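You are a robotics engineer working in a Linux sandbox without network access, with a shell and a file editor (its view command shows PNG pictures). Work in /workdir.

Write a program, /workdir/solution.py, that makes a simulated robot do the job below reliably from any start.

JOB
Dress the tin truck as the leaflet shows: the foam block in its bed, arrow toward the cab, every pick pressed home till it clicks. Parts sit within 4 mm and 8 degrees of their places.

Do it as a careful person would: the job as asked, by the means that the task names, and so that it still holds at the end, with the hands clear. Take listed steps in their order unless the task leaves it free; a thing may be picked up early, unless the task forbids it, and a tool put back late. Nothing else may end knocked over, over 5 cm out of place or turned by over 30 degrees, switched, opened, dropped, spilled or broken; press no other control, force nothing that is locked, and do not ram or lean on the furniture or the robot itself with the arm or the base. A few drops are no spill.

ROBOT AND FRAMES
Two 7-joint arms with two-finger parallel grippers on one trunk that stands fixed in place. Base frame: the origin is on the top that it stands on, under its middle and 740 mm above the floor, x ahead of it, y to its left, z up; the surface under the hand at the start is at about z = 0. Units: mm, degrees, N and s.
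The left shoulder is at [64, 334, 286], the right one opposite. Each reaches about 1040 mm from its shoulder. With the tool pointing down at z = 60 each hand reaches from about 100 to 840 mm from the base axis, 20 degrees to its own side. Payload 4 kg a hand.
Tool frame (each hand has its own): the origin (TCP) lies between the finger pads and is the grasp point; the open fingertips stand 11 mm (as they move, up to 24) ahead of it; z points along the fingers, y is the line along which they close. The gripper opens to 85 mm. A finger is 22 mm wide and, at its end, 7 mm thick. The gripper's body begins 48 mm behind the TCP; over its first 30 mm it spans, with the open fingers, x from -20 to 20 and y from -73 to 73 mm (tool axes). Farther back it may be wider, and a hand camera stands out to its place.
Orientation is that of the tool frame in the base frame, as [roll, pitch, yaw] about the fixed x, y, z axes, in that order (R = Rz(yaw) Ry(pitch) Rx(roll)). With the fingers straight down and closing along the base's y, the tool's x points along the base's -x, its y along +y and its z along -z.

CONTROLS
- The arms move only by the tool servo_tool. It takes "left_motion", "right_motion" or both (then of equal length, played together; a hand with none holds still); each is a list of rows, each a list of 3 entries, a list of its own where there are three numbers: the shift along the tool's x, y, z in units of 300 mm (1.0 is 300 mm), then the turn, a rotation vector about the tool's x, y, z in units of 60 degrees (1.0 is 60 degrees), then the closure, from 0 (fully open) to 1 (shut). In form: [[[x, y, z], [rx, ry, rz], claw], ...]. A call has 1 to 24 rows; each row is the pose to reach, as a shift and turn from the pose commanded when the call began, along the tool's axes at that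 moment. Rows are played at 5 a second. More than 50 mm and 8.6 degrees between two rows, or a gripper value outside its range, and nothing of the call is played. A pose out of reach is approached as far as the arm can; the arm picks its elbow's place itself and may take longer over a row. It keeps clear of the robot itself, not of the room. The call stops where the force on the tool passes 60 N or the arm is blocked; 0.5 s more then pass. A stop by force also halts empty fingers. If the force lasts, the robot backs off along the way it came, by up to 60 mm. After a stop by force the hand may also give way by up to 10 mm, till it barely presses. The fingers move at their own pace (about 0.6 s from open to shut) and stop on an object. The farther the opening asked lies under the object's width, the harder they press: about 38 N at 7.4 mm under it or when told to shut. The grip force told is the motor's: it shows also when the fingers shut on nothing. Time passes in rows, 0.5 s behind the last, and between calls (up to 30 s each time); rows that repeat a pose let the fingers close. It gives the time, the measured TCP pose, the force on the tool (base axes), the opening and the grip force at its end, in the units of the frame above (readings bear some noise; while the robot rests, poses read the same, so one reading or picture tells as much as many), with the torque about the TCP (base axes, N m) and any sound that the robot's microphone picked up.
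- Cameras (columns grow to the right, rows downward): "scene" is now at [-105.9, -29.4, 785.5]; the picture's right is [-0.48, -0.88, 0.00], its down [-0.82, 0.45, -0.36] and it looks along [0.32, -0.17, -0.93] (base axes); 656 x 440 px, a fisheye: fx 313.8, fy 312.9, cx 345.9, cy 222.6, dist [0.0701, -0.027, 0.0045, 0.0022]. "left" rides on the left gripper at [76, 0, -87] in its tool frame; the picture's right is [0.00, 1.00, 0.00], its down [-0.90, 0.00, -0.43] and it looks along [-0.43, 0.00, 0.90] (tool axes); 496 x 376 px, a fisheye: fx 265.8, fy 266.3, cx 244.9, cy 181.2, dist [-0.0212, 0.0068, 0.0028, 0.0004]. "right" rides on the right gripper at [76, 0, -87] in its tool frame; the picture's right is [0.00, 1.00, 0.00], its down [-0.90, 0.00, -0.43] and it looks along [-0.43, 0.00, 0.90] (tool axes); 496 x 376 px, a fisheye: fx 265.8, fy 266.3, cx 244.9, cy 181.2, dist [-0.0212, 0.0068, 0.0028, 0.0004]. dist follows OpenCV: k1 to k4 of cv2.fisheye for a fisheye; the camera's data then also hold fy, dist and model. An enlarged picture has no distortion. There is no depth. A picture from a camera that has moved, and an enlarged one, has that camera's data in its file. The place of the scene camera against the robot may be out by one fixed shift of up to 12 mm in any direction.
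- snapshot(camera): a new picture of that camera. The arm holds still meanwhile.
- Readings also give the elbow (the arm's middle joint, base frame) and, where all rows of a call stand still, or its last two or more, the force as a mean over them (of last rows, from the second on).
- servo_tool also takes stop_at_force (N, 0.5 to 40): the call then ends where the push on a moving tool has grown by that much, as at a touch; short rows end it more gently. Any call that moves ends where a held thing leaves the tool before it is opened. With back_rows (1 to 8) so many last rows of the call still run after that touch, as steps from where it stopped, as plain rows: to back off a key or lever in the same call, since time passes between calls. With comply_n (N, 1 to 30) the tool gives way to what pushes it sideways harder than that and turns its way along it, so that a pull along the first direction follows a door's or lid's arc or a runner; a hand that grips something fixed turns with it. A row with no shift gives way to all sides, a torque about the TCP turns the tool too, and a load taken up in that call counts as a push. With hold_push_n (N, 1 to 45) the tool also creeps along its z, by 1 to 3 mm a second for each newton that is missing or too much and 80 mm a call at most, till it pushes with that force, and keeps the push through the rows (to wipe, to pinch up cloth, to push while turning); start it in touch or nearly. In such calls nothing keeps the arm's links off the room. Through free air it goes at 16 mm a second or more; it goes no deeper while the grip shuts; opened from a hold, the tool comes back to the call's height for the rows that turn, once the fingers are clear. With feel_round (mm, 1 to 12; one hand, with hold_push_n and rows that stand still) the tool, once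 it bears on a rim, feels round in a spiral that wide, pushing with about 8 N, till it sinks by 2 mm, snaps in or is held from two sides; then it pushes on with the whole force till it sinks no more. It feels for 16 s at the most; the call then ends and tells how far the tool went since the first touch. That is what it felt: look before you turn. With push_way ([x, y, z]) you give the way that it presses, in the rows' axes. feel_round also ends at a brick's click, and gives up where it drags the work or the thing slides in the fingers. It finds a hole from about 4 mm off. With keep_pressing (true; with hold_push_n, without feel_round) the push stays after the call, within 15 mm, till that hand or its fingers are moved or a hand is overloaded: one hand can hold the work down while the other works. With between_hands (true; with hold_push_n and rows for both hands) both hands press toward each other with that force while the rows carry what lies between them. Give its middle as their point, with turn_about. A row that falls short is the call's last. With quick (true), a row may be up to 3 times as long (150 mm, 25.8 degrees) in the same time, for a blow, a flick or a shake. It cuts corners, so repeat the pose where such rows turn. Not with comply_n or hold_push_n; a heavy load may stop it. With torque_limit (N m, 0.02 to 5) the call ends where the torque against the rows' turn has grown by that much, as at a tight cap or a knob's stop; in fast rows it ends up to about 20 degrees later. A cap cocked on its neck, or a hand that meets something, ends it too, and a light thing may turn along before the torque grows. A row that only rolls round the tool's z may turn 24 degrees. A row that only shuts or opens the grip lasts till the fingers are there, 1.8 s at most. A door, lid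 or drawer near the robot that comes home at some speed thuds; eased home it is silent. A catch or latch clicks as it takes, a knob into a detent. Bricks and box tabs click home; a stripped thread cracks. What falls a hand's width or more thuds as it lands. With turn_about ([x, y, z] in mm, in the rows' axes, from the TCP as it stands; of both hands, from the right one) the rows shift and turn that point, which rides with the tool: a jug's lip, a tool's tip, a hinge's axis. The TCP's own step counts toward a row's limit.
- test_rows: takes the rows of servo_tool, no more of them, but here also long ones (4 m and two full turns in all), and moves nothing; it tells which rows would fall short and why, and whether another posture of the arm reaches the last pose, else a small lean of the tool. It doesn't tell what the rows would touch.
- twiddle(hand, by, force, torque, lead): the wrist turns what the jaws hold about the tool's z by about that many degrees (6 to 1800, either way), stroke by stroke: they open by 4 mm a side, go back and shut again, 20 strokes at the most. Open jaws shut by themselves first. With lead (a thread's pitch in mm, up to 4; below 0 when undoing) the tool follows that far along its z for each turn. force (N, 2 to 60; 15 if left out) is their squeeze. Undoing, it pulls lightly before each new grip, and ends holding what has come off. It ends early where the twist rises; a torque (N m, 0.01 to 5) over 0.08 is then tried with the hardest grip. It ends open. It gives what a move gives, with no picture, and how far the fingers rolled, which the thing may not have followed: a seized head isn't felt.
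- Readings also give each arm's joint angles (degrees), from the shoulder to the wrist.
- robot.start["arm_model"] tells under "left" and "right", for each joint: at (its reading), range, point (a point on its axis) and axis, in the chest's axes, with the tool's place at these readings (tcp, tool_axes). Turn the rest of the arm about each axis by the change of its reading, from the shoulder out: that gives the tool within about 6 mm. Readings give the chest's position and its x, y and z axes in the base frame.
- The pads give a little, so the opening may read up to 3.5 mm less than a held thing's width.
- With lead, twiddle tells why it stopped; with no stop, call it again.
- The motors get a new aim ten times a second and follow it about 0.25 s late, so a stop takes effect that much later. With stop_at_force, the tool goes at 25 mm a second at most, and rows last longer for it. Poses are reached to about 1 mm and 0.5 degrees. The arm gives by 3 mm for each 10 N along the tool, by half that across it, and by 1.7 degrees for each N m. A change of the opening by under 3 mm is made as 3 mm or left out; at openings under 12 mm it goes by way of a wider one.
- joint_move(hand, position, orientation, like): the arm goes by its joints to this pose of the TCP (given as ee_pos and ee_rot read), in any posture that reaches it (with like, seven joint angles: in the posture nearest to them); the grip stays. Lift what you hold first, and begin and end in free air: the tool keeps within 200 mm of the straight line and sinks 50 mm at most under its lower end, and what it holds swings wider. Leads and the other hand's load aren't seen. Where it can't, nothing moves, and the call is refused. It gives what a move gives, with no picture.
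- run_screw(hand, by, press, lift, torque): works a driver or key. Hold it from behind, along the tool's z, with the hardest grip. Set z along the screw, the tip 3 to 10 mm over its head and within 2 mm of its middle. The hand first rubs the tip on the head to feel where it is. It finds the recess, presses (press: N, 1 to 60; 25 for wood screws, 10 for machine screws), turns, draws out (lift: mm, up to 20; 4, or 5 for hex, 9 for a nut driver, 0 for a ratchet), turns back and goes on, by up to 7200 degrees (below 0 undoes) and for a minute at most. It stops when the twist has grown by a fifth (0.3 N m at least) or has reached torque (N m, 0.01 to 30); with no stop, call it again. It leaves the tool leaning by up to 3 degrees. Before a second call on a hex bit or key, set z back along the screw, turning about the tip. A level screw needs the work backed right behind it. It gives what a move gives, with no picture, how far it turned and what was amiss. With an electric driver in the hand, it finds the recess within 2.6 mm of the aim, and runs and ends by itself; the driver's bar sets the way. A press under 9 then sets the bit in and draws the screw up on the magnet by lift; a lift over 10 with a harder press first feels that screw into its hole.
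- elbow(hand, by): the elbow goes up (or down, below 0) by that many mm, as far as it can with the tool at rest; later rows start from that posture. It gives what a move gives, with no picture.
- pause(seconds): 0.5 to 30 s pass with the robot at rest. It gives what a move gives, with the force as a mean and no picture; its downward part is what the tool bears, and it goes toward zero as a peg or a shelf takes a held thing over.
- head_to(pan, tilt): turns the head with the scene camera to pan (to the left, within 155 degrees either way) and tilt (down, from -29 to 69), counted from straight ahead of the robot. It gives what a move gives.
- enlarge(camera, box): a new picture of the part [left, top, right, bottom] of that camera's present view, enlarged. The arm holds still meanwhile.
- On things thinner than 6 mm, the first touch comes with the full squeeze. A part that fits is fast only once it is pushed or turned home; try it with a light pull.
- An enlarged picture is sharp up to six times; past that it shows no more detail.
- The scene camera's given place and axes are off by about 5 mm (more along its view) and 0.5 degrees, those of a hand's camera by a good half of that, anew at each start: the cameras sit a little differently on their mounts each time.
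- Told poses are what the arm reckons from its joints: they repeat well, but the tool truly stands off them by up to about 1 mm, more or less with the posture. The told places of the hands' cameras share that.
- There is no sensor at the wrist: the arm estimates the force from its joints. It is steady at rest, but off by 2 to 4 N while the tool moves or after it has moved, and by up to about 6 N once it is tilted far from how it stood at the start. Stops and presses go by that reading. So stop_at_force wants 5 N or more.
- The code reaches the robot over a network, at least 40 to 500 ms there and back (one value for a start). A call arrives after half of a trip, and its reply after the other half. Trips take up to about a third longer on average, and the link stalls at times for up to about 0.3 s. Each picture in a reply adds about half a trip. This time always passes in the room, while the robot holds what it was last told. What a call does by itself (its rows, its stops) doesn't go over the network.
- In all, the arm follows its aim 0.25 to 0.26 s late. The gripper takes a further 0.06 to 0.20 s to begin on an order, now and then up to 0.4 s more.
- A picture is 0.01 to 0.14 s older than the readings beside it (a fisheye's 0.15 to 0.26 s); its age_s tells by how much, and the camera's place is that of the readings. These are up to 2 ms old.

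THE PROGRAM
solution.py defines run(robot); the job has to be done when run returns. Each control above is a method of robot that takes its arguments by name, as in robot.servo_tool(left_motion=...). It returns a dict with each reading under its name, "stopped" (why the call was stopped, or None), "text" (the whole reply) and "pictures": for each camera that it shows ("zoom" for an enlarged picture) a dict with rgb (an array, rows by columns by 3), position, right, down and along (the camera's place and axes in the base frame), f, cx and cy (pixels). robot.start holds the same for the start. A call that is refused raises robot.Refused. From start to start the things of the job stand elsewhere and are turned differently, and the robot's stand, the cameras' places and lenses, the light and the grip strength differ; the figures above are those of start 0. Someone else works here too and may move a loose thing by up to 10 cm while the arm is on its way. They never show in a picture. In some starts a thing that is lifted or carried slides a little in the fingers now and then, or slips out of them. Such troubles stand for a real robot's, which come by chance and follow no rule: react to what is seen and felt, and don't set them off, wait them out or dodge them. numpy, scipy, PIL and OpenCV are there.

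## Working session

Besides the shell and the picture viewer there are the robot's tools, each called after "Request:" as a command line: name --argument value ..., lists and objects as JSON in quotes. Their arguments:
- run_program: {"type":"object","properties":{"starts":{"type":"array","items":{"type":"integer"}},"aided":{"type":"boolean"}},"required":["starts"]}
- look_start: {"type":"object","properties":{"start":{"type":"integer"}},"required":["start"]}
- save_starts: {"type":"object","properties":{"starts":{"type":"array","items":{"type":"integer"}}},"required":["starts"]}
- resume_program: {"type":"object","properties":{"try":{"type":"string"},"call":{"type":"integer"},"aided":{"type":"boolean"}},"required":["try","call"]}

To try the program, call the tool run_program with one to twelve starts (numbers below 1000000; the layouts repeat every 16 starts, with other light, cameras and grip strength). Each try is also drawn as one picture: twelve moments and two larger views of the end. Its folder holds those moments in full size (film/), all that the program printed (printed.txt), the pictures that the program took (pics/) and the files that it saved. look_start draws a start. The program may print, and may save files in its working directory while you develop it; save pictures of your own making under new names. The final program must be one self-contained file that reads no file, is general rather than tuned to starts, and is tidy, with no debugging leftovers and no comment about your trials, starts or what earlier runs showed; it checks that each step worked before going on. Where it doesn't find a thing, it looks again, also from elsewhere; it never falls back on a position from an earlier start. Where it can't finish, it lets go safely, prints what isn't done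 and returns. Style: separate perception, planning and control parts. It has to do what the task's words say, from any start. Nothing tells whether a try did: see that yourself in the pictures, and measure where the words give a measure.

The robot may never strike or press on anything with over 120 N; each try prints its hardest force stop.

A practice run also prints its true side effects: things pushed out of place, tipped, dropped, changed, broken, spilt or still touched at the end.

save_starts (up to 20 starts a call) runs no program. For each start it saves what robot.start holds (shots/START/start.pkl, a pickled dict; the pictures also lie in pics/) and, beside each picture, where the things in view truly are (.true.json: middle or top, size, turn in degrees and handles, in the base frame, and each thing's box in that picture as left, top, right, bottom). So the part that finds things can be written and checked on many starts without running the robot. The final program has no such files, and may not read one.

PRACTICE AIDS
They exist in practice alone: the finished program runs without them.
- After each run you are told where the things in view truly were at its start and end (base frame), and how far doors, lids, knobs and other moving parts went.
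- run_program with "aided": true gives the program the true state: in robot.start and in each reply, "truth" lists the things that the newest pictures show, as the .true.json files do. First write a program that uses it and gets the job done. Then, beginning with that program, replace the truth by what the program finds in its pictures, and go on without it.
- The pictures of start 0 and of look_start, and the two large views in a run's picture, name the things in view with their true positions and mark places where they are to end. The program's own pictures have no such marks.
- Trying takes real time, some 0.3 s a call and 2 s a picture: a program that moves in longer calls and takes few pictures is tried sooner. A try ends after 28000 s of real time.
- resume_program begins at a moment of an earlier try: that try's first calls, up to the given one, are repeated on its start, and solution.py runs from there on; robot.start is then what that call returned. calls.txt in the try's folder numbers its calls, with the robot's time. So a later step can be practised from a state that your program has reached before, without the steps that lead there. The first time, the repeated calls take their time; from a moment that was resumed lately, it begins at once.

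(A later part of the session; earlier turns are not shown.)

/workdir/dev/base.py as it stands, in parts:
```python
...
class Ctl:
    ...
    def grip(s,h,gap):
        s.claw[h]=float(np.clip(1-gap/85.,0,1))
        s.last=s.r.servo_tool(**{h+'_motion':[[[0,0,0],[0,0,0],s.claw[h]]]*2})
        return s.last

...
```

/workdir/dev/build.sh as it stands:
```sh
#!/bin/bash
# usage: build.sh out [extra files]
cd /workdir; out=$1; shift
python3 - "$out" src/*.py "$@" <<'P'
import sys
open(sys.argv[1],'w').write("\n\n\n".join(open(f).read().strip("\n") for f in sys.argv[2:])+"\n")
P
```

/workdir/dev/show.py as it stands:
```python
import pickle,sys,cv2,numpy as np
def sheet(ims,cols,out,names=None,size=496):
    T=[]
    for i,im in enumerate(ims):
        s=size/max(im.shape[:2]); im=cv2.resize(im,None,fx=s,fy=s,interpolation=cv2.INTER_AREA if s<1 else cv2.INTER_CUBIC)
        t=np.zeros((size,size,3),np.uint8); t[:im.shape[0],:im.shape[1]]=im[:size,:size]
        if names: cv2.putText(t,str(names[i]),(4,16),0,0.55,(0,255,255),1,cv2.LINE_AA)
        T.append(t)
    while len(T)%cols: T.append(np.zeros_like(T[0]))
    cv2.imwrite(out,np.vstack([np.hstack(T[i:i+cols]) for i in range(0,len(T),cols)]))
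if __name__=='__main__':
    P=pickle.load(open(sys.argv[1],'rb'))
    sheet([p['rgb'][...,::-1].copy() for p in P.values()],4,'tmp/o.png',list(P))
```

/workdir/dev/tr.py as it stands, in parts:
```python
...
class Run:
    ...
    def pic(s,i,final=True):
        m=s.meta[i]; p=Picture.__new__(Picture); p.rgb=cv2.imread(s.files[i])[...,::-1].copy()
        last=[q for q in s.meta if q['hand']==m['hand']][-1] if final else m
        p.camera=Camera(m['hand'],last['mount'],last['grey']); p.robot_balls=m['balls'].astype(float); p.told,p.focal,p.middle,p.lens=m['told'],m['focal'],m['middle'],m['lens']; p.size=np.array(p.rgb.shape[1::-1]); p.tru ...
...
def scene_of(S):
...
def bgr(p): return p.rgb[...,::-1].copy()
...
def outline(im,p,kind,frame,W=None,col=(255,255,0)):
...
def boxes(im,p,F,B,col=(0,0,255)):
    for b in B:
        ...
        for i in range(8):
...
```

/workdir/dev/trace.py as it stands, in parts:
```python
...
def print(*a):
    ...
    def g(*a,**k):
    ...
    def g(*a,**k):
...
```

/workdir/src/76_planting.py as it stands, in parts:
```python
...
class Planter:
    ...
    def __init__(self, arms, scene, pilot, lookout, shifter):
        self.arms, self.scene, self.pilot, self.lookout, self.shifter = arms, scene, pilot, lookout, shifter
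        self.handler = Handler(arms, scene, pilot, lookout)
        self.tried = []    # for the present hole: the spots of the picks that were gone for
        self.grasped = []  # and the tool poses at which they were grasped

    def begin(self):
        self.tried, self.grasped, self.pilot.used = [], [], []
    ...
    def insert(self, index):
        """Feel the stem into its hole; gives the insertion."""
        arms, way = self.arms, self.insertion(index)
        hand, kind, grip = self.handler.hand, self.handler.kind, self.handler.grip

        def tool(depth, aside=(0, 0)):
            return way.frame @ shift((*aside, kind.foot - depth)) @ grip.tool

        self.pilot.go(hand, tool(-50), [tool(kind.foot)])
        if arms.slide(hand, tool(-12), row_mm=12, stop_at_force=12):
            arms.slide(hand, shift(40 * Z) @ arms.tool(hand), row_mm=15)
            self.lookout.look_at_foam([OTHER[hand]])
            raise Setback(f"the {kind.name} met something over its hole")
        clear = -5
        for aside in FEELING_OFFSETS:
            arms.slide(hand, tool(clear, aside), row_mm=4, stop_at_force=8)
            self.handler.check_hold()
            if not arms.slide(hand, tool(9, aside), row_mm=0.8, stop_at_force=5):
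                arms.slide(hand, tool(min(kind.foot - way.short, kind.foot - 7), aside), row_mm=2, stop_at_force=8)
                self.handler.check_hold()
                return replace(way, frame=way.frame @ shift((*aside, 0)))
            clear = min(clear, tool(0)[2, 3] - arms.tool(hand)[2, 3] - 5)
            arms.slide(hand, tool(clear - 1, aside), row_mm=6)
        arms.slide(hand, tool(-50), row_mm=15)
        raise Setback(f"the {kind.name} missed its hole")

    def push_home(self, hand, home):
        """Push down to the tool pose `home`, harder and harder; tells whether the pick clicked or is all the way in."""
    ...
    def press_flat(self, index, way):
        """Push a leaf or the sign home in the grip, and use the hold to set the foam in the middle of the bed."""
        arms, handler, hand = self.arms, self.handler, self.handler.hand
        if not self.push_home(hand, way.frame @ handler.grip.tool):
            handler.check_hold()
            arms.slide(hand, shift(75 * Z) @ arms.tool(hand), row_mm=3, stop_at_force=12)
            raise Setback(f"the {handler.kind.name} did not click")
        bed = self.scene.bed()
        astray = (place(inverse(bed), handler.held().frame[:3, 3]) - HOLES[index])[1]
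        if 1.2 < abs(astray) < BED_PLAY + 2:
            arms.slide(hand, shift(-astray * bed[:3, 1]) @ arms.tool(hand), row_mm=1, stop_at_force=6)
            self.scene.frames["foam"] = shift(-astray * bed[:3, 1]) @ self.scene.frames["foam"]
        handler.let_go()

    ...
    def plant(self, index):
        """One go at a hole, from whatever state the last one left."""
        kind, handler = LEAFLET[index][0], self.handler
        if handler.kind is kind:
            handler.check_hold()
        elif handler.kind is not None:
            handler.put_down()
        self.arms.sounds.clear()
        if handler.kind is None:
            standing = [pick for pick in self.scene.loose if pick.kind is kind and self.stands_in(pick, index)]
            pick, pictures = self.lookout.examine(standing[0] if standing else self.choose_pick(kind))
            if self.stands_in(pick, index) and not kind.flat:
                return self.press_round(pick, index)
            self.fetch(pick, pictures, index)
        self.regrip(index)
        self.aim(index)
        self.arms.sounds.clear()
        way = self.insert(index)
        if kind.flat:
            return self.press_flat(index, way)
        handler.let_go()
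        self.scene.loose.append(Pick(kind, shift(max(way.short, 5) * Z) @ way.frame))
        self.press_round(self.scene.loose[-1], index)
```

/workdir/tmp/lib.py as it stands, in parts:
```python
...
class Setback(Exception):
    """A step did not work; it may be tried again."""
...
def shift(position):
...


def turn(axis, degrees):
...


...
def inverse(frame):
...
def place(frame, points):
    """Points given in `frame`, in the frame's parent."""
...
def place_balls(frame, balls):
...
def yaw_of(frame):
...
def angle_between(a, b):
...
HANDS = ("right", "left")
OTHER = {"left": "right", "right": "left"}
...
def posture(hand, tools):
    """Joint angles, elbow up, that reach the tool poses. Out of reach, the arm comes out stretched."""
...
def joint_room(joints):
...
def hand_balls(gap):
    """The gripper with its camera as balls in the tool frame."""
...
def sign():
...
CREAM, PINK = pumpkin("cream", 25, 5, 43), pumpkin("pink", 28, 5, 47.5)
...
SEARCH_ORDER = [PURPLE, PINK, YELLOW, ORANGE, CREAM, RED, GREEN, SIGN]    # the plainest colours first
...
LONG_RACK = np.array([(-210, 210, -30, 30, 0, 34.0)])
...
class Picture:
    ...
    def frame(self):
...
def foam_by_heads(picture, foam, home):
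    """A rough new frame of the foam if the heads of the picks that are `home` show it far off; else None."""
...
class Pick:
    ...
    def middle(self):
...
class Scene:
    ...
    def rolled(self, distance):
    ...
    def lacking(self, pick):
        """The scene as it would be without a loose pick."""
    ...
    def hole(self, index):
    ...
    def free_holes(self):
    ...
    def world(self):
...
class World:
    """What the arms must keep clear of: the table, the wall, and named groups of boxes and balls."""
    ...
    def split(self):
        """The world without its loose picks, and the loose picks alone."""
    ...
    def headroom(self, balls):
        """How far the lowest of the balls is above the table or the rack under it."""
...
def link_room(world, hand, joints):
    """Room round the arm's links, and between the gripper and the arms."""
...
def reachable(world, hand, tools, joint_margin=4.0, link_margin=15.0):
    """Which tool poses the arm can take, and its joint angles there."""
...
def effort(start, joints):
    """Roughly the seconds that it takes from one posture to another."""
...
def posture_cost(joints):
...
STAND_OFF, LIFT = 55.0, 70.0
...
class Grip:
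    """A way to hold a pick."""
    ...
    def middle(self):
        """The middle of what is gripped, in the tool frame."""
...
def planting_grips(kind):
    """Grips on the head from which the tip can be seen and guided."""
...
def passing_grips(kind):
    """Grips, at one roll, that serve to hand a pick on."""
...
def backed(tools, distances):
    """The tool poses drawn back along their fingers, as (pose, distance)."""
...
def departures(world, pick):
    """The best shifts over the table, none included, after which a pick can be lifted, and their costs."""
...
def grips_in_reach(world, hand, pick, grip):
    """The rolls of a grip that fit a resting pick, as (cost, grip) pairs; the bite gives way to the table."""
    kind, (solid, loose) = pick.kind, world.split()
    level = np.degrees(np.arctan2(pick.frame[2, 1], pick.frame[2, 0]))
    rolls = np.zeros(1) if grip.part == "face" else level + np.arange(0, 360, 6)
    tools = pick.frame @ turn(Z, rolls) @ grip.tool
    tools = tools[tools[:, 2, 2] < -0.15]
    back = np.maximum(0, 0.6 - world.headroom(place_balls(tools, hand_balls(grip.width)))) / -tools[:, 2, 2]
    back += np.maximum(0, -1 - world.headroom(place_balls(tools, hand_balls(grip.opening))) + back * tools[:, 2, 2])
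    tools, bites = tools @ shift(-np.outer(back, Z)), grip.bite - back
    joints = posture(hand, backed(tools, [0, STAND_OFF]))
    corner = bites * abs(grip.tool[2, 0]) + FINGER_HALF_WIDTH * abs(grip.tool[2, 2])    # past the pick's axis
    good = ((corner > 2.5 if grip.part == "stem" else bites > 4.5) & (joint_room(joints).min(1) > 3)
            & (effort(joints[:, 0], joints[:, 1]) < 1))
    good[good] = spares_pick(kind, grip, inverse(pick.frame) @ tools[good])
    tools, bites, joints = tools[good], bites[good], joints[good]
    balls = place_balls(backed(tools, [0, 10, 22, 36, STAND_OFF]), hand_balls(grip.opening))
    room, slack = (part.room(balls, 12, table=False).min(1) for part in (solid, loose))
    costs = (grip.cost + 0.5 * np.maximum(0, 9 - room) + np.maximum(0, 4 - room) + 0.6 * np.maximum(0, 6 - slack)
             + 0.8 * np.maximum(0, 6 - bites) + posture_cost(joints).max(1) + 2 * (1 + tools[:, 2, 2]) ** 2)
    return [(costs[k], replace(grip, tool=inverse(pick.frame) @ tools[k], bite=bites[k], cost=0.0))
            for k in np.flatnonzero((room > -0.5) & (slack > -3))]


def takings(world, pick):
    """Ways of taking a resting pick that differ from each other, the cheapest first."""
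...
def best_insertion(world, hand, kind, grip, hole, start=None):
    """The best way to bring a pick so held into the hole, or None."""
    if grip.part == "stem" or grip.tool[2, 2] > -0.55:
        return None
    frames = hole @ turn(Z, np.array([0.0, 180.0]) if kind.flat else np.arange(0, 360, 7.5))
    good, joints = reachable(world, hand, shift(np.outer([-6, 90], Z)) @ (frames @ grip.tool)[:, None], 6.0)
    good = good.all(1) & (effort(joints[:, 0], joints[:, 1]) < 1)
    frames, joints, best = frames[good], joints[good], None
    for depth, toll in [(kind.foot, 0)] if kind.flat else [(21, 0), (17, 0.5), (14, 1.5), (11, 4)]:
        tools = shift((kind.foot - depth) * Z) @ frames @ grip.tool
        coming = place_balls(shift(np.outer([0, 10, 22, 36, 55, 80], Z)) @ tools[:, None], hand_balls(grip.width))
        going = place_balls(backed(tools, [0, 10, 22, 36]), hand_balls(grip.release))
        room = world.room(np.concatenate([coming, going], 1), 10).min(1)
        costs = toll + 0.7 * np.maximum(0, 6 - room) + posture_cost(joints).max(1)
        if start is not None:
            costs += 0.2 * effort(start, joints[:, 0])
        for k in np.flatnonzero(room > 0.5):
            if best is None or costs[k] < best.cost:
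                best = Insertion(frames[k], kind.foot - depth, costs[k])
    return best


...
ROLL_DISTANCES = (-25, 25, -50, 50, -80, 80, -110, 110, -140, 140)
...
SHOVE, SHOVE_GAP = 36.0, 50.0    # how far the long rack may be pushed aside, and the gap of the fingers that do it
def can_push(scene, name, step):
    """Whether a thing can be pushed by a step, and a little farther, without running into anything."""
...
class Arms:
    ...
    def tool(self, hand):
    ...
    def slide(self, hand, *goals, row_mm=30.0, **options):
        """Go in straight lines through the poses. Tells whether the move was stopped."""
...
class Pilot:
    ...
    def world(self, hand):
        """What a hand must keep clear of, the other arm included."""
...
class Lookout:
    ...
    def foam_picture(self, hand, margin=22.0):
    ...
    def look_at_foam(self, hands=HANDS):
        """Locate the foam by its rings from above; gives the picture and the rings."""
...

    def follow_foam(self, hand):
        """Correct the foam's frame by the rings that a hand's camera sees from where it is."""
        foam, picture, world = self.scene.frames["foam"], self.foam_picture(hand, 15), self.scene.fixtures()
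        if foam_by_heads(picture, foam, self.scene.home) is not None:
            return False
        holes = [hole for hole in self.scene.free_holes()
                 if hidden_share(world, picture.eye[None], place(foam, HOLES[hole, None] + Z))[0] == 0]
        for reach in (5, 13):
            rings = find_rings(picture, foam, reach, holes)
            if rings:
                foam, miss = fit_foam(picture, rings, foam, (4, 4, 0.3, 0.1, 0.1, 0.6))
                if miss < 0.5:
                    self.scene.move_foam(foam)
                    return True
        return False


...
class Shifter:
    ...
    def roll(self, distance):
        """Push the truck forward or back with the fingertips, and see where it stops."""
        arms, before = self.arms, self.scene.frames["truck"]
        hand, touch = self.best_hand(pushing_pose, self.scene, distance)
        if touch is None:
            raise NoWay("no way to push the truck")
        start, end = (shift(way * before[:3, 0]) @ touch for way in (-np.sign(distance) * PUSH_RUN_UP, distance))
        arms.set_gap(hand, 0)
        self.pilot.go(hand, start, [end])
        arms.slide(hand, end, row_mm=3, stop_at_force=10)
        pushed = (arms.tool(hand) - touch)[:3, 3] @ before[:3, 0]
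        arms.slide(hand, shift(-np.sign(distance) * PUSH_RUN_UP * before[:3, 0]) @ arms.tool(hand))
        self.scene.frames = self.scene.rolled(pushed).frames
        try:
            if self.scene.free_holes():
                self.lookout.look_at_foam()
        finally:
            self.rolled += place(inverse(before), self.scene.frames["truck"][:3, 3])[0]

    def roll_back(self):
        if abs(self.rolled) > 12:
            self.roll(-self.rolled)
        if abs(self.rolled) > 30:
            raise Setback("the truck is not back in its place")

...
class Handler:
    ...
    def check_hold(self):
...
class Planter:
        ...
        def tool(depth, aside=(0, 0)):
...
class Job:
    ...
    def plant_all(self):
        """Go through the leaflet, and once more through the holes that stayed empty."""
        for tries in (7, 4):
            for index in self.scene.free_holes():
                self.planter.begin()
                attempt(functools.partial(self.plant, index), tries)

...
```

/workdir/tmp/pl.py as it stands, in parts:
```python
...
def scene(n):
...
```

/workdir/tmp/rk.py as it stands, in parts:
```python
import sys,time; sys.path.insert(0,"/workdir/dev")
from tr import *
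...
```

```bash
cd /workdir; cat > tmp/a.py <<'E'
from tr import *
R=Run(71,'032')
S=[S for S in R.states if S['at']=='fetch' and S['pic']==80][0]
sc=scene_of(S); pick=[p for p in sc.loose if p.kind is CREAM][0]
print({k:(v[:3,3].round(),round(yaw_of(v))) for k,v in sc.frames.items()})
print([(p.kind.name,p.middle.round()) for p in sc.loose])
w=sc.lacking(pick).world()
print('dep',departures(w,pick))
for hand in HANDS:
    o=[option for grip in passing_grips(pick.kind)+planting_grips(pick.kind) for option in grips_in_reach(w,hand,pick,grip)]
    print(hand,len(o),[(round(c,1),g.part) for c,g in sorted(o,key=lambda o:o[0])[:8]])
T=takings(w,pick); print([(t.hand,t.grip.part,round(t.cost,1)) for t in T])
print('push',[ (d,can_push(sc,'truck',d*sc.frames['truck'][:3,0])) for d in ROLL_DISTANCES])
rack=sc.frames['long rack']; step=-SHOVE*np.sign(place(inverse(rack),pick.middle)[1])*rack[:3,1]; print(step,can_push(sc,'long rack',step), place(inverse(rack),pick.middle))
ims=[]
for i in (78,79):
    p=R.pic(i); im=bgr(p); outline(im,p,CREAM,pick.frame); boxes(im,p,rack,LONG_RACK); ims.append(im)
sheet(ims,2,'tmp/o.png',size=560)
E
export OMP_NUM_THREADS=1; PYTHONPATH=$PYTHONPATH:dev python tmp/a.py
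```

```text
{'truck': (array([ 246., -140.,    0.]), 90), 'easel': (array([  51., -628.,    0.]), 4), 'long rack': (array([399., -75.,   0.]), 92), 'square rack': (array([ 235., -549.,    0.]), 90), 'foam': (array([ 247., -271.,   47.]), 90)}
[('red leaf', array([ 398., -344.,   10.])), ('green leaf', array([ 487., -305.,    7.])), ('green leaf', array([ 383., -677.,    3.])), ('red leaf', array([414., 151.,   5.])), ('pink pumpkin', array([ 156., -718.,   21.])), ('sign', array([ 197., -550.,   68.])), ('cream pumpkin', array([449., -99.,  24.]))]
dep (array([[  0. ,   0. ,   0. ],
       [ 10.6, -17. ,   1.5],
       [ 11.6,  16.3,   1.5],
       [ 17. ,  10.6,   1.5],
       [  4.5,  19.5,   1.5],
       [  3.3, -19.7,   1.5],
       [ 19.5,  -4.5,   1.5],
       [ 16.3, -11.6,   1.5],
       [ 19.7,   3.3,   1.5],
       [ 33.9,  21.2,   1.5],
       [ 21.2, -33.9,   1.5],
       [ 23.2,  32.6,   1.5]]), array([0. , 0.6, 0.6, 0.6, 0.6, 0.6, 0.6, 0.6, 0.6, 1.2, 1.2, 1.2]))
right 0 []
left 0 []
[]
push [(-25, True), (25, True), (-50, True), (50, True), (-80, True), (80, True), (-110, True), (110, True), (-140, False), (140, True)]
[-36.   -1.3   0. ] False [-25.5 -49.2  23.7]
```

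View /workdir/tmp/o.png

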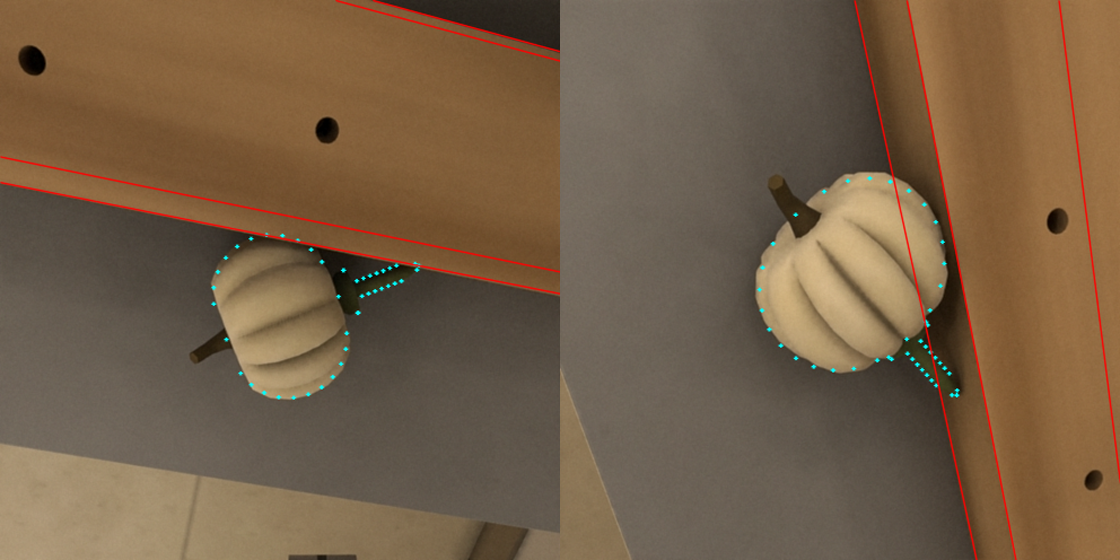

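```bash
cd /workdir; cat > tmp/a.py <<'E'
from tr import *
R=Run(71,'032')
for S in [S for S in R.states if S['at']=='fetch' and S['pic'] in(80,82,84)]:
  sc=scene_of(S); pick=[p for p in sc.loose if p.kind is CREAM][0]
  world=sc.lacking(pick).world(); out=[]
  for hand in HANDS:
   for grip in passing_grips(pick.kind)+planting_grips(pick.kind):
    kind, (solid, loose) = pick.kind, world.split()
    level = np.degrees(np.arctan2(pick.frame[2, 1], pick.frame[2, 0]))
    rolls = level + np.arange(0, 360, 3)
    tools = pick.frame @ turn(Z, rolls) @ grip.tool
    tools = tools[tools[:, 2, 2] < -0.15]
    if not len(tools): continue
    back = np.maximum(0, 0.6 - world.headroom(place_balls(tools, hand_balls(grip.width)))) / -tools[:, 2, 2]
    back += np.maximum(0, -1 - world.headroom(place_balls(tools, hand_balls(grip.opening))) + back * tools[:, 2, 2])
    tools, bites = tools @ shift(-np.outer(back, Z)), grip.bite - back
    joints = posture(hand, backed(tools, [0, STAND_OFF]))
    balls = place_balls(backed(tools, [0, 10, 22, 36, STAND_OFF]), hand_balls(grip.opening))
    room=solid.room(balls,12,table=False).min(1); jr=joint_room(joints).min(1)
    for k in range(len(tools)):
        if jr[k]>3 and bites[k]>0 and room[k]>-2 and grip.part=='head': out.append((round(bites[k],1),round(room[k],1),hand[0],grip.part,grip.opening,round(angle_between(-grip.tool[:3,2],Z)),round(tools[k,2,2],2)))
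  print(S['pic'],sorted(out,reverse=True)[:14])
E
export OMP_NUM_THREADS=1; PYTHONPATH=$PYTHONPATH:dev python tmp/a.py
```

```text
80 [(np.float64(4.7), np.float32(6.1), 'r', 'head', 58, 90, np.float64(-0.77)), (np.float64(4.7), np.float32(6.1), 'r', 'head', 58, 90, np.float64(-0.77)), (np.float64(4.7), np.float32(6.1), 'l', 'head', 58, 90, np.float64(-0.77)), (np.float64(4.7), np.float32(6.1), 'l', 'head', 58, 90, np.float64(-0.77)), (np.float64(4.4), np.float32(6.3), 'r', 'head', 64, 65, np.float64(-0.79)), (np.float64(4.4), np.float32(6.3), 'r', 'head', 64, 65, np.float64(-0.79)), (np.float64(4.4), np.float32(4.9), 'r', 'head', 58, 65, np.float64(-0.79)), (np.float64(4.4), np.float32(4.9), 'r', 'head', 58, 65, np.float64(-0.79)), (np.float64(4.3), np.float32(9.4), 'r', 'head', 64, 90, np.float64(-0.77)), (np.float64(4.3), np.float32(9.4), 'r', 'head', 64, 90, np.float64(-0.77)), (np.float64(4.3), np.float32(9.4), 'l', 'head', 64, 90, np.float64(-0.77)), (np.float64(4.3), np.float32(9.4), 'l', 'head', 64, 90, np.float64(-0.77)), (np.float64(4.1), np.float32(8.2), 'r', 'head', 64, 90, np.float64(-0.81)), (np.float64(4.1), np.float32(8.2), 'r', 'head', 64, 90, np.float64(-0.81))]
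82 [(np.float64(4.6), np.float32(6.1), 'r', 'head', 58, 90, np.float64(-0.77)), (np.float64(4.6), np.float32(6.1), 'r', 'head', 58, 90, np.float64(-0.77)), (np.float64(4.6), np.float32(6.1), 'l', 'head', 58, 90, np.float64(-0.77)), (np.float64(4.6), np.float32(6.1), 'l', 'head', 58, 90, np.float64(-0.77)), (np.float64(4.5), np.float32(6.0), 'r', 'head', 64, 65, np.float64(-0.8)), (np.float64(4.5), np.float32(6.0), 'r', 'head', 64, 65, np.float64(-0.8)), (np.float64(4.5), np.float32(4.6), 'r', 'head', 58, 65, np.float64(-0.8)), (np.float64(4.5), np.float32(4.6), 'r', 'head', 58, 65, np.float64(-0.8)), (np.float64(4.2), np.float32(9.4), 'r', 'head', 64, 90, np.float64(-0.77)), (np.float64(4.2), np.float32(9.4), 'r', 'head', 64, 90, np.float64(-0.77)), (np.float64(4.2), np.float32(9.4), 'l', 'head', 64, 90, np.float64(-0.77)), (np.float64(4.2), np.float32(9.4), 'l', 'head', 64, 90, np.float64(-0.77)), (np.float64(4.1), np.float32(6.6), 'r', 'head', 58, 65, np.float64(-0.77)), (np.float64(4.1), np.float32(6.6), 'r', 'head', 58, 65, np.float64(-0.77))]
84 [(np.float64(6.8), np.float32(4.9), 'r', 'head', 64, 65, np.float64(-0.8)), (np.float64(6.8), np.float32(4.9), 'r', 'head', 64, 65, np.float64(-0.8)), (np.float64(6.8), np.float32(3.5), 'r', 'head', 64, 65, np.float64(-0.83)), (np.float64(6.8), np.float32(3.5), 'r', 'head', 64, 65, np.float64(-0.83)), (np.float64(6.8), np.float32(3.5), 'r', 'head', 58, 65, np.float64(-0.8)), (np.float64(6.8), np.float32(3.5), 'r', 'head', 58, 65, np.float64(-0.8)), (np.float64(6.8), np.float32(1.9), 'r', 'head', 58, 65, np.float64(-0.83)), (np.float64(6.8), np.float32(1.9), 'r', 'head', 58, 65, np.float64(-0.83)), (np.float64(5.6), np.float32(6.0), 'r', 'head', 58, 90, np.float64(-0.77)), (np.float64(5.6), np.float32(6.0), 'r', 'head', 58, 90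, np.float64(-0.77)), (np.float64(5.6), np.float32(6.0), 'l', 'head', 58, 90, np.float64(-0.77)), (np.float64(5.6), np.float32(6.0), 'l', 'head', 58, 90, np.float64(-0.77)), (np.float64(5.5), np.float32(6.4), 'r', 'head', 58, 65, np.float64(-0.78)), (np.float64(5.5), np.float32(6.4), 'r', 'head', 58, 65, np.float64(-0.78))]
```

```bash
cd /workdir; awk '$1>=1035 && $1<=1125' runs/032_start76/log.txt | grep -v "inhand\|truth" | cut -c1-200 | head -50; echo; awk '$1>=1025 && $1<=1100' runs/032_start66/log.txt | grep -v "inhand\|truth" | cut -c1-200 | head -50
```

```text
1039.1 #506 p97   aim_again left <red leaf [412. 231.   6.] ax[ 99 -12  -3] s0.74 sp0.7 err[0.9 0.9 0. ] dt-0(t92) dyaw-1> <stem z26 lean-90 bite5.6 op22> ()
1039.1 #507 p98   = aim_again [[394.8 233.1  24.8] z[  -3    0 -100] x[ 99 -12  -3]] 
1041.4 #508 p98     . l [395.7 232.6  49.3] F [-0.1 -1.2  0.5] gap 21.7 0.0  
1043.5 #509 p98     . l [394.3 233.2  25.9] F [ 0.6 -2.1  0.6] gap 21.7 0.1  
1044.9 #510 p98     . l [394.6 233.2  25.8] F [ 1.  -1.8  1.6] gap 4.8 22.5  
1047.0 #511 p98     . l [394.8 232.5  57.6] F [-0.8 -0.3 -1.8] gap 0.0 20.8 stopped in row 8 (left hand): the held thing left the tool 
1048.3 #512 p98     . l [394.7 232.5  57.5] F [-0.2 -0.9 -0.5] gap 14.1 0.0  
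1050.1 #513 p98  !! take the red leaf has slipped out of the fingers
1050.1 #513 p98  look_at_foam
1056.2 #517 p99  = look_at_foam () 
1056.2 #517 p99  search (red leaf)
1062.5 #521 p101   = find (<red leaf [408. 234.   1.] ax[ 99 -13 -10] s0.73 sp14.3 err[ 1.3  0.6 -5.4] dt4(t92) dyaw-1>) 
1062.5 #521 p101 !! plant the red leaf has slipped out of the fingers
1062.5 #521 p101 PRINT setback: the red leaf has slipped out of the fingers
1062.5 #521 p101 plant 8
1062.5 #521 p101  examine <red leaf [408. 234.   1.] ax[ 99 -13 -10] s0.73 sp14.3 err[ 1.3  0.6 -5.4] dt4(t92) dyaw-1>
1068.8 #525 p103  = examine (<red leaf [409. 233.   7.] ax[ 99 -13  -4] s0.75 sp1.5 err[1.8 0.2 1. ] dt0(t92) dyaw-1>,()) 
1068.8 #525 p103  = best_taking <left <stem z26 lean90 bite5.8 op22> c1.0 dep[0. 0. 0.]> 
1068.8 #525 p103  take <red leaf [409. 233.   7.] ax[ 99 -13  -4] s0.75 sp1.5 err[1.8 0.2 1. ] dt0(t92) dyaw-1> <left <stem z26 lean90 bite5.8 op22> c1.0 dep[0. 0. 0.]> ()
1072.2 #526 p103     . l [437.3 142.2 105.5] F [-0.8  0.  -1.3] gap 22.0 0.1  
1081.0 #530 p103   aim_again left <red leaf [409. 233.   7.] ax[ 99 -13  -4] s0.75 sp1.5 err[1.8 0.2 1. ] dt0(t92) dyaw-1> <stem z26 lean90 bite5.8 op22> ()
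1081.0 #531 p104   = aim_again [[390.8 232.9  25.8] z[ -3  11 -99] x[-99  13   4]] 
1083.4 #532 p104     . l [391.7 230.2  50.2] F [ 0.4 -2.8  1.1] gap 22.0 0.0  
1085.5 #533 p104     . l [390.  232.6  26. ] F [-0.9 -1.   0.1] gap 22.0 0.0  
1087.1 #534 p104     . l [390.  232.6  26.1] F [-0.9 -1.   0.3] gap 4.8 22.6  
1091.0 #535 p104     . l [390.6 232.2  96.6] F [-0.6 -1.8 -0.3] gap 4.8 22.1  
1091.0 #535 p104  hand_over <face z94 lean15 bite9.0 op24>
1092.7 #536 p104     . r [ 256.4 -471.2  294.1] F [ 0.2 -1.3 -0.6] gap 23.9 0.0  
1094.6 #537 p104   joint_move left [ 30.  22.  -3. 121.  18.  44. 154.] [ 85.   1.   0. 119.  45.  84. 149.] stopped (left hand): the held thing left the tool; the commanded pose is now the measured o
1094.6 #537 p104   park right
1101.4 #539 p104   joint_move left [ 79.   1.  -6. 119.  45.  84. 149.] [ 85.   1.   0. 119.  45.  84. 149.] None None
1103.0 #540 p104     . l [295.5 155.2 345.1] F [-2.6 -2.8 -1.7] gap 14.1 0.1  
1104.7 #541 p104  !! hand_over the red leaf has slipped out of the fingers
1104.7 #541 p104  look_at_foam
1110.0 #544 p105  = look_at_foam () 
1110.0 #544 p105  search (red leaf)
1113.5 #547 p107   = find (<red leaf [348. 210.   6.] ax[ 96 -22 -18] s0.73 sp20.3 err[ 2.2 -1.6  0.2] dt8(t92) dyaw1>) 
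1113.5 #547 p107 !! plant the red leaf has slipped out of the fingers
1113.5 #547 p107 PRINT setback: the red leaf has slipped out of the fingers
1113.5 #547 p107 plant 8
1113.5 #547 p107  examine <red leaf [348. 210.   6.] ax[ 96 -22 -18] s0.73 sp20.3 err[ 2.2 -1.6  0.2] dt8(t92) dyaw1>

1033.0 #556 p110   aim_again right <red leaf [309. 195.   6.] ax[90 45 -3] s0.75 sp0.7 err[ 2.4  0.  -0.1] dt-0(t92) dyaw-1> <stem z26 lean90 bite5.5 op22> ()
1033.0 #557 p111   = aim_again [[293.2 187.5  24.8] z[  -2   -1 -100] x[-90 -45   3]] 
1034.8 #558 p111     . r [293.8 187.3  50.4] F [ 0.2 -0.8 -0.2] gap 22.1 0.1  
1036.8 #559 p111     . r [293.  187.8  25.1] F [-0.1  0.1 -0.5] gap 22.1 0.1  
1038.0 #560 p111     . r [293.  187.8  25. ] F [-0.1  0.1 -0.5] gap 4.8 32.0  
1040.3 #561 p111     . r [293.2 187.9  65.9] F [ 0.2  0.5 -0.6] gap 0.0 28.9 stopped in row 10 (right hand): the held thing left the tool 
1041.6 #562 p111     . r [293.  187.9  65.9] F [ 0.4  0.3 -0.4] gap 14.1 0.0  
1043.2 #563 p111  !! take the red leaf has slipped out of the fingers
1043.2 #563 p111  look_at_foam
1049.0 #567 p112  = look_at_foam () 
1049.0 #567 p112  search (red leaf)
1052.5 #568 p112   joint_move left [  42.    2.   -7.   86.   10.   97. -123.] [  49.    2.    0.   86.   10.   98. -123.] None None
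1052.5 #570 p114   = find (<red leaf [301. 192.   4.] ax[ 90  43 -10] s0.73 sp14.8 err[ 0.5 -0.2 -2.2] dt4(t92) dyaw0>) 
1052.5 #570 p114 !! plant the red leaf has slipped out of the fingers
1052.5 #570 p114 PRINT setback: the red leaf has slipped out of the fingers
1052.5 #570 p114 plant 8
1052.5 #570 p114  examine <red leaf [301. 192.   4.] ax[ 90  43 -10] s0.73 sp14.8 err[ 0.5 -0.2 -2.2] dt4(t92) dyaw0>
1061.4 #576 p116  = examine (<red leaf [301. 192.   6.] ax[90 43 -3] s0.77 sp0.7 err[ 0.3 -0.  -0.2] dt-1(t92) dyaw-0>,()) 
1061.4 #576 p116  = best_taking <right <stem z-20 lean-90 bite6.5 op22> c0.5 dep[0. 0. 0.]> 
1061.4 #576 p116  take <red leaf [301. 192.   6.] ax[90 43 -3] s0.77 sp0.7 err[ 0.3 -0.  -0.2] dt-1(t92) dyaw-0> <right <stem z-20 lean-90 bite6.5 op22> c0.5 dep[0. 0. 0.]> ()
1064.2 #577 p116     . r [ 343.4 -300.6  361.8] F [ 0.2 -0.2 -0.3] gap 22.1 0.0  
1064.2 #577 p116   park left
1082.3 #583 p116   aim_again right <red leaf [301. 192.   6.] ax[90 43 -3] s0.77 sp0.7 err[ 0.3 -0.  -0.2] dt-1(t92) dyaw-0> <stem z-20 lean-90 bite6.5 op22> ()
1082.3 #584 p117   = aim_again [[244.5 164.   24.8] z[  -2   -1 -100] x[90 43 -3]] 
1084.2 #585 p117     . r [245.7 163.5  50.3] F [ 0.1 -0.5 -0.5] gap 22.1 0.0  
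1086.2 #586 p117     . r [244.5 164.9  24.5] F [ 0.  -0.6  0.2] gap 22.1 0.0  
1087.5 #587 p117     . r [244.6 164.9  24.6] F [-0.2 -0.9  0.4] gap 0.0 28.5  
1088.9 #588 p117     . r [244.6 164.9  24.6] F [-0.2 -0.9  0.4] gap 22.1 0.0  
1090.0 #589 p117  !! take the fingers missed the pick
1090.0 #589 p117 !! plant the fingers missed the pick
1090.0 #589 p117 PRINT setback: the fingers missed the pick
1090.0 #589 p117 plant 8
1090.0 #589 p117  examine <red leaf [302. 191.   6.] ax[90 43 -3] s0.77 sp0.7 err[-32.2 -77.5  -0.2] dt-1(t92) dyaw18>
1097.2 #595 p119   = find (<red leaf [336. 269.   6.] ax[99 16 -5] s0.78 sp1.6 err[2.2 0.4 0.4] dt1(t92) dyaw1>) 
1097.2 #595 p119  = examine (<red leaf [337. 270.   6.] ax[99 14 -3] s0.80 sp0.7 err[ 2.8  1.  -0.1] dt-0(t92) dyaw0>,()) 
1097.2 #595 p119  = best_taking <right <stem z26 lean90 bite5.4 op22> c0.4 dep[0. 0. 0.]> 
1097.2 #595 p119  take <red leaf [337. 270.   6.] ax[99 14 -3] s0.80 sp0.7 err[ 2.8  1.  -0.1] dt-0(t92) dyaw0> <right <stem z26 lean90 bite5.4 op22> c0.4 dep[0. 0. 0.]> ()
```

```bash
cd /workdir; cat > tmp/a.py <<'E'
from tr import *
for n,calls,idx in ((69,(761,),10),(66,(629,721),8)):
  R=Run(n,'032')
  for S in [S for S in R.states if S['at']=='insert' and S['call'] in calls]:
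    sc=scene_of(S); h,k,g=S['held']; g=Grip(**g); kind=SEARCH_ORDER[k]; world=sc.world(); hole=sc.hole(idx)
    frames=hole@turn(Z,np.array([0.,180])); T=shift(np.outer([-6, 90], Z)) @ (frames @ g.tool)[:, None]
    good,j=reachable(world,h,T,6.0)
    print(n,h,g.tool[:3,2].round(2),good,joint_room(j).round(),link_room(world,h,j.reshape(-1,7)).round()); print(j.round())
    tools=frames@g.tool
    coming = place_balls(shift(np.outer([0, 10, 22, 36, 55, 80], Z)) @ tools[:, None], hand_balls(g.width)); going = place_balls(backed(tools, [0, 10, 22, 36]), hand_balls(g.release))
    B=np.concatenate([coming, going], 1)
    print('room',world.room(B,10).min(1),{nm:World({nm:b}).room(B,10,False).min(1) for nm,b in world.boxes.items() if World({nm:b}).room(B,10,False).min()<9},{nm:World(balls={nm:b}).room(B,10,False).min(1) for nm,b in world.balls.items() if World(balls={nm:b}).room(B,10,False).min()<9})
    for hh in HANDS:
      print(hh,[(round(angle_between(-gg.tool[:3,2],Z)*np.sign(-gg.tool[2,0])),[None if w is None else round(w.cost,1) for w in (best_insertion(world,hh,kind,replace(gg,tool=gg.tool@shift(gg.middle)@turn(X,a)@shift(-gg.middle)),hole) for a in (-5,0,5))]) for gg in planting_grips(kind)[::2]])
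E
export OMP_NUM_THREADS=1; PYTHONPATH=$PYTHONPATH:dev python tmp/a.py
```

```text
69 left [ 0.  -0.1 -1. ] [[False  True]
 [ True False]] [[35. 17.]
 [ 7.  6.]] [12. 24. 53. 60.]
[[[  78.   37.    0.   60.    4.   82.   11.]
  [  78.   37.    0.   42.    4.  100.   12.]]

 [[  73.   38.    0.   59.   -4.   85. -163.]
  [  73.   38.    0.   40.   -4.  103. -164.]]]
room [10. 10.] {} {}
right [(-30, [np.float64(0.8), np.float64(0.7), np.float64(0.7)]), (-15, [np.float64(0.1), np.float64(0.0), np.float64(0.3)]), (0, [np.float64(0.0), np.float64(0.0), np.float64(0.0)]), (15, [np.float64(0.0), np.float64(0.0), np.float64(0.1)]), (30, [np.float64(0.6), np.float64(0.7), np.float64(0.8)]), (45, [np.float64(1.1), np.float64(1.4), None])]
left [(-30, [np.float64(0.0), np.float64(0.0), np.float64(0.0)]), (-15, [np.float64(0.0), np.float64(0.0), np.float64(0.0)]), (0, [np.float64(0.7), np.float64(0.4), None]), (15, [None, np.float64(1.3), np.float64(0.9)]), (30, [np.float64(1.4), np.float64(0.5), np.float64(0.0)]), (45, [None, None, np.float64(0.6)])]
66 left [-0.3 -0.1 -1. ] [[ True False]
 [False False]] [[ 41.  24.]
 [-14. -14.]] [34. 15. 30. 41.]
[[[  74.   45.    0.   55.   -1.   63.   17.]
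  [  74.   44.    0.   38.   -1.   81.   17.]]

 [[  74.   73.    0.    0.    0.  124. -163.]
  [  74.   66.    0.    0.    0.  130. -163.]]]
room [10. 10.] {} {}
right [(-30, [np.float64(0.2), np.float64(0.4), np.float64(0.1)]), (-15, [np.float64(0.3), np.float64(0.5), np.float64(0.2)]), (0, [np.float64(0.3), np.float64(0.6), np.float64(0.3)]), (15, [np.float64(0.2), np.float64(0.5), np.float64(0.3)]), (30, [np.float64(0.1), np.float64(0.4), np.float64(0.2)]), (45, [np.float64(0.1), np.float64(0.1), np.float64(0.0)])]
left [(-30, [np.float64(0.0), np.float64(0.0), np.float64(0.0)]), (-15, [np.float64(0.4), np.float64(0.0), None]), (0, [None, None, None]), (15, [None, np.float64(1.2), np.float64(1.0)]), (30, [np.float64(1.1), np.float64(0.4), np.float64(0.0)]), (45, [None, np.float64(1.3), np.float64(0.5)])]
66 left [-0.3 -0.1 -0.9] [[ True False]
 [False False]] [[ 41.  24.]
 [-14. -14.]] [33. 13. 25. 33.]
[[[  74.   45.    0.   55.   -0.   62.   17.]
  [  74.   45.    0.   38.   -0.   80.   17.]]

 [[  75.   73.    0.    0.   -1.  124. -164.]
  [  75.   67.    0.    0.   -1.  130. -164.]]]
room [10. 10.] {} {}
right [(-30, [np.float64(0.3), np.float64(0.3), np.float64(0.0)]), (-15, [np.float64(0.3), np.float64(0.4), np.float64(0.1)]), (0, [np.float64(0.3), np.float64(0.6), np.float64(0.3)]), (15, [np.float64(0.1), np.float64(0.4), np.float64(0.3)]), (30, [np.float64(0.0), np.float64(0.3), np.float64(0.3)]), (45, [np.float64(0.2), np.float64(0.0), np.float64(0.2)])]
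left [(-30, [np.float64(0.0), np.float64(0.0), np.float64(0.0)]), (-15, [np.float64(1.1), np.float64(0.5), None]), (0, [None, None, None]), (15, [None, np.float64(1.2), np.float64(1.1)]), (30, [np.float64(1.1), np.float64(0.5), np.float64(0.0)]), (45, [None, np.float64(1.2), np.float64(0.5)])]
```

```bash
cd /workdir; cat > tmp/e.py <<'E'
import sys; sys.path.insert(0,'/workdir/dev'); from ed import *
sub('54','''    good = ((corner > 2.5 if grip.part == "stem" else bites > 4.5) & (joint_room(joints).min(1) > 3)
            & (effort(joints[:, 0], joints[:, 1]) < 1))
''','''    purchase = corner if grip.part == "stem" else bites
    good = (purchase > 2.5) & (joint_room(joints).min(1) > 3) & (effort(joints[:, 0], joints[:, 1]) < 1)
''')
sub('54','''    tools, bites, joints = tools[good], bites[good], joints[good]
    balls = place_balls(backed(tools, [0, 10, 22, 36, STAND_OFF])''','''    tools, bites, purchase, joints = tools[good], bites[good], purchase[good], joints[good]
    balls = place_balls(backed(tools, [0, 10, 22, 36, STAND_OFF])''')
sub('54','''             + 0.8 * np.maximum(0, 6 - bites) + posture_cost(joints).max(1) + 2 * (1 + tools[:, 2, 2]) ** 2)
''','''             + 0.8 * np.maximum(0, 6 - bites) + 2 * np.maximum(0, 4.5 - purchase) * (grip.part != "stem")
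             + posture_cost(joints).max(1) + 2 * (1 + tools[:, 2, 2]) ** 2)
''')
sub('54','''    """The best way to bring a pick so held into the hole, or None."""
''','''    """The best way to bring a pick so held into the hole, or None. Plans made ahead, with no `start`, keep more room."""
''')
sub('54','''    good, joints = reachable(world, hand, shift(np.outer([-6, 90], Z)) @ (frames @ grip.tool)[:, None], 6.0)
''','''    margins = (6.0, 15.0) if start is None else (4.0, 8.0)
    good, joints = reachable(world, hand, shift(np.outer([-6, 90], Z)) @ (frames @ grip.tool)[:, None], *margins)
''')
sub('73','''        self.scene.frames = self.scene.rolled(pushed).frames
        try:
            if self.scene.free_holes():
                self.lookout.look_at_foam()
        finally:
''','''        self.scene.frames = self.scene.rolled(pushed).frames
        self.rolled += pushed
        if self.scene.free_holes():
            self.follow_roll()

    def follow_roll(self, hands=HANDS):
        """See where the truck stands after a push, meant or not."""
        before = self.scene.frames["truck"]
        try:
            self.lookout.look_at_foam(hands)
        finally:
''')
sub('70','''    def follow_foam(self, hand):
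''','''    def foam_has_left(self, hand):
        """Whether a hand's camera, from where it is, shows the foam far from where it was."""
        return foam_by_heads(self.foam_picture(hand, 15), self.scene.frames["foam"], self.scene.home) is not None

    def follow_foam(self, hand):
''')
sub('76','''            if not arms.slide(hand, tool(9, aside), row_mm=0.8, stop_at_force=5):
''','''            if not arms.slide(hand, tool(9, aside), row_mm=0.8, stop_at_force=5):
                if kind.flat and self.lookout.foam_has_left(hand):    # it has swivelled and pushed the truck away
                    break
''')
sub('76','''        arms.slide(hand, tool(-50), row_mm=15)
        raise Setback(f"the {kind.name} missed its hole")
''','''        arms.slide(hand, tool(-50), row_mm=15)
        self.shifter.follow_roll([OTHER[hand]])
        raise Setback(f"the {kind.name} missed its hole")
''')
sub('76','''row_mm=3, stop_at_force=12)
            raise Setback(f"the {handler.kind.name} did not click")
''','''row_mm=3, stop_at_force=12)
            self.shifter.follow_roll([OTHER[hand]])
            raise Setback(f"the {handler.kind.name} did not click")
''')
sub('76','''        self.grasped = []  # and the tool poses at which they were grasped
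''','''        self.grasped = []  # and the tool poses at which they were grasped
        self.stuck = 0     # goes that have failed with the pick that is in the hand
''')
sub('76','''        if handler.kind is kind:
            handler.check_hold()
''','''        self.stuck = self.stuck + 1 if handler.kind is kind else 0
        if handler.kind is kind and self.stuck < 3:
            handler.check_hold()
''')
sub('80','for tries in (7, 4):','for tries in (9, 6):')
E
python tmp/e.py; grep -n "def begin" -A3 src/76_planting.py; sed -n 440,470p runs/032_start70/log.txt | grep -v inhand | cut -c1-200
```

```text
20:    def begin(self):
21-        self.tried, self.grasped, self.pilot.used = [], [], []
22-
23-    def choose_pick(self, kind):
1112.2 #598 p108     . r [ 308.8 -296.6  241. ] F [-1.2  0.6 11.2] gap 7.7 41.3  
1112.9 #599 p108     . r [ 308.8 -295.9  239.9] F [-1.3 -0.5 14.2] gap 7.7 42.4  snap
1113.7 #600 p108  = push_home True 
1115.3 #601 p108    . r [ 308.6 -296.2  240. ] F [-0.9  0.8  1. ] gap 14.5 0.1  
1116.9 #602 p108 plant 9
1116.9 #602 p108  examine <green leaf [ 243. -422.    2.] ax[-74 -67  -2] s0.78 sp2.9 err[-1.8  0.7 -3.5] dt0(t91) dyaw0>
1127.8 #608 p109   joint_move right [  46.   -2.   12.  121.   32.   98. -142.] [  55.   -2.   21.  120.   32.   99. -143.] None None
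1130.0 #610 p110  = examine (<green leaf [ 243. -425.    6.] ax[-74 -67  -2] s0.77 sp0.6 err[-2.3 -1.6  0. ] dt0(t91) dyaw0>,()) 
1130.0 #610 p110  = best_taking <left <stem z56 lean-100 bite2.3 op22> c3.3 dep[0. 0. 0.]> 
1130.0 #610 p110  take <green leaf [ 243. -425.    6.] ax[-74 -67  -2] s0.77 sp0.6 err[-2.3 -1.6  0. ] dt0(t91) dyaw0> <left <stem z56 lean-100 bite2.3 op22> c3.3 dep[0. 0. 0.]> ()
1133.7 #611 p110     . l [ 345.8 -167.4  299.1] F [-0.5  2.1  0.8] gap 21.9 0.0  
1133.7 #611 p110   park right
1139.7 #614 p110    joint_move right [   7.   -1.   18.  111.  -43.   99. -153.] [  -4.   -0.    6.  111.  -43.   99. -153.] None None
1143.3 #615 p110  !! take no free way for the left arm
1143.3 #615 p110 !! plant no free way for the left arm
1143.3 #615 p110 PRINT setback: no free way for the left arm
1143.3 #615 p110 plant 9
1143.3 #615 p110  examine <green leaf [ 404. -643.   -1.] ax[-25 -97  -3] s0.75 sp3.0 err[ 0.2  0.2 -6.7] dt1(t91) dyaw-0>
1152.3 #620 p112  = examine (<green leaf [ 404. -644.    6.] ax[-25 -97  -2] s0.79 sp0.7 err[-0.3 -1.  -0.2] dt0(t91) dyaw-0>,()) 
1152.3 #620 p112  = best_taking <right <stem z56 lean90 bite5.2 op22> c0.7 dep[0. 0. 0.]> 
1152.3 #620 p112  take <green leaf [ 404. -644.    6.] ax[-25 -97  -2] s0.79 sp0.7 err[-0.3 -1.  -0.2] dt0(t91) dyaw-0> <right <stem z56 lean90 bite5.2 op22> c0.7 dep[0. 0. 0.]> ()
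1155.5 #621 p112     . r [ 490.3 -543.4   53. ] F [-0.1 -1.5 -1.2] gap 22.4 0.0  
1172.3 #628 p112   aim_again right <green leaf [ 404. -644.    6.] ax[-25 -97  -2] s0.79 sp0.7 err[-0.3 -1.  -0.2] dt0(t91) dyaw-0> <stem z56 lean90 bite5.2 op22> ()
1172.3 #629 p113   = aim_again [[ 407.4 -635.6   24.8] z[   1    2 -100] x[25 97  2]] 
1174.2 #630 p113     . r [ 406.8 -635.5   50.3] F [-0.9  0.3  0.6] gap 22.4 0.0  
1176.2 #631 p113     . r [ 407.4 -636.2   24.7] F [-0.7  1.5  0.1] gap 22.4 0.1  
1177.6 #632 p113     . r [ 407.3 -636.3   24.8] F [-0.6  1.6  0.2] gap 4.4 38.1  
1181.4 #633 p113     . r [ 408.2 -635.7   94.3] F [-0.7  0.7 -0.7] gap 4.4 37.7  
1181.4 #633 p113  hand_over <face z136 lean15 bite9.0 op24>
1182.5 #634 p113     . l [ 345.8 -167.4  299. ] F [-0.5  2.1  0.7] gap 24.8 0.0  
1192.6 #638 p113   joint_move right [ 74.   1. -12. 104.  43.  82. 142.] [ 86.   1.  -0. 105.  43.  82. 142.] None None
```

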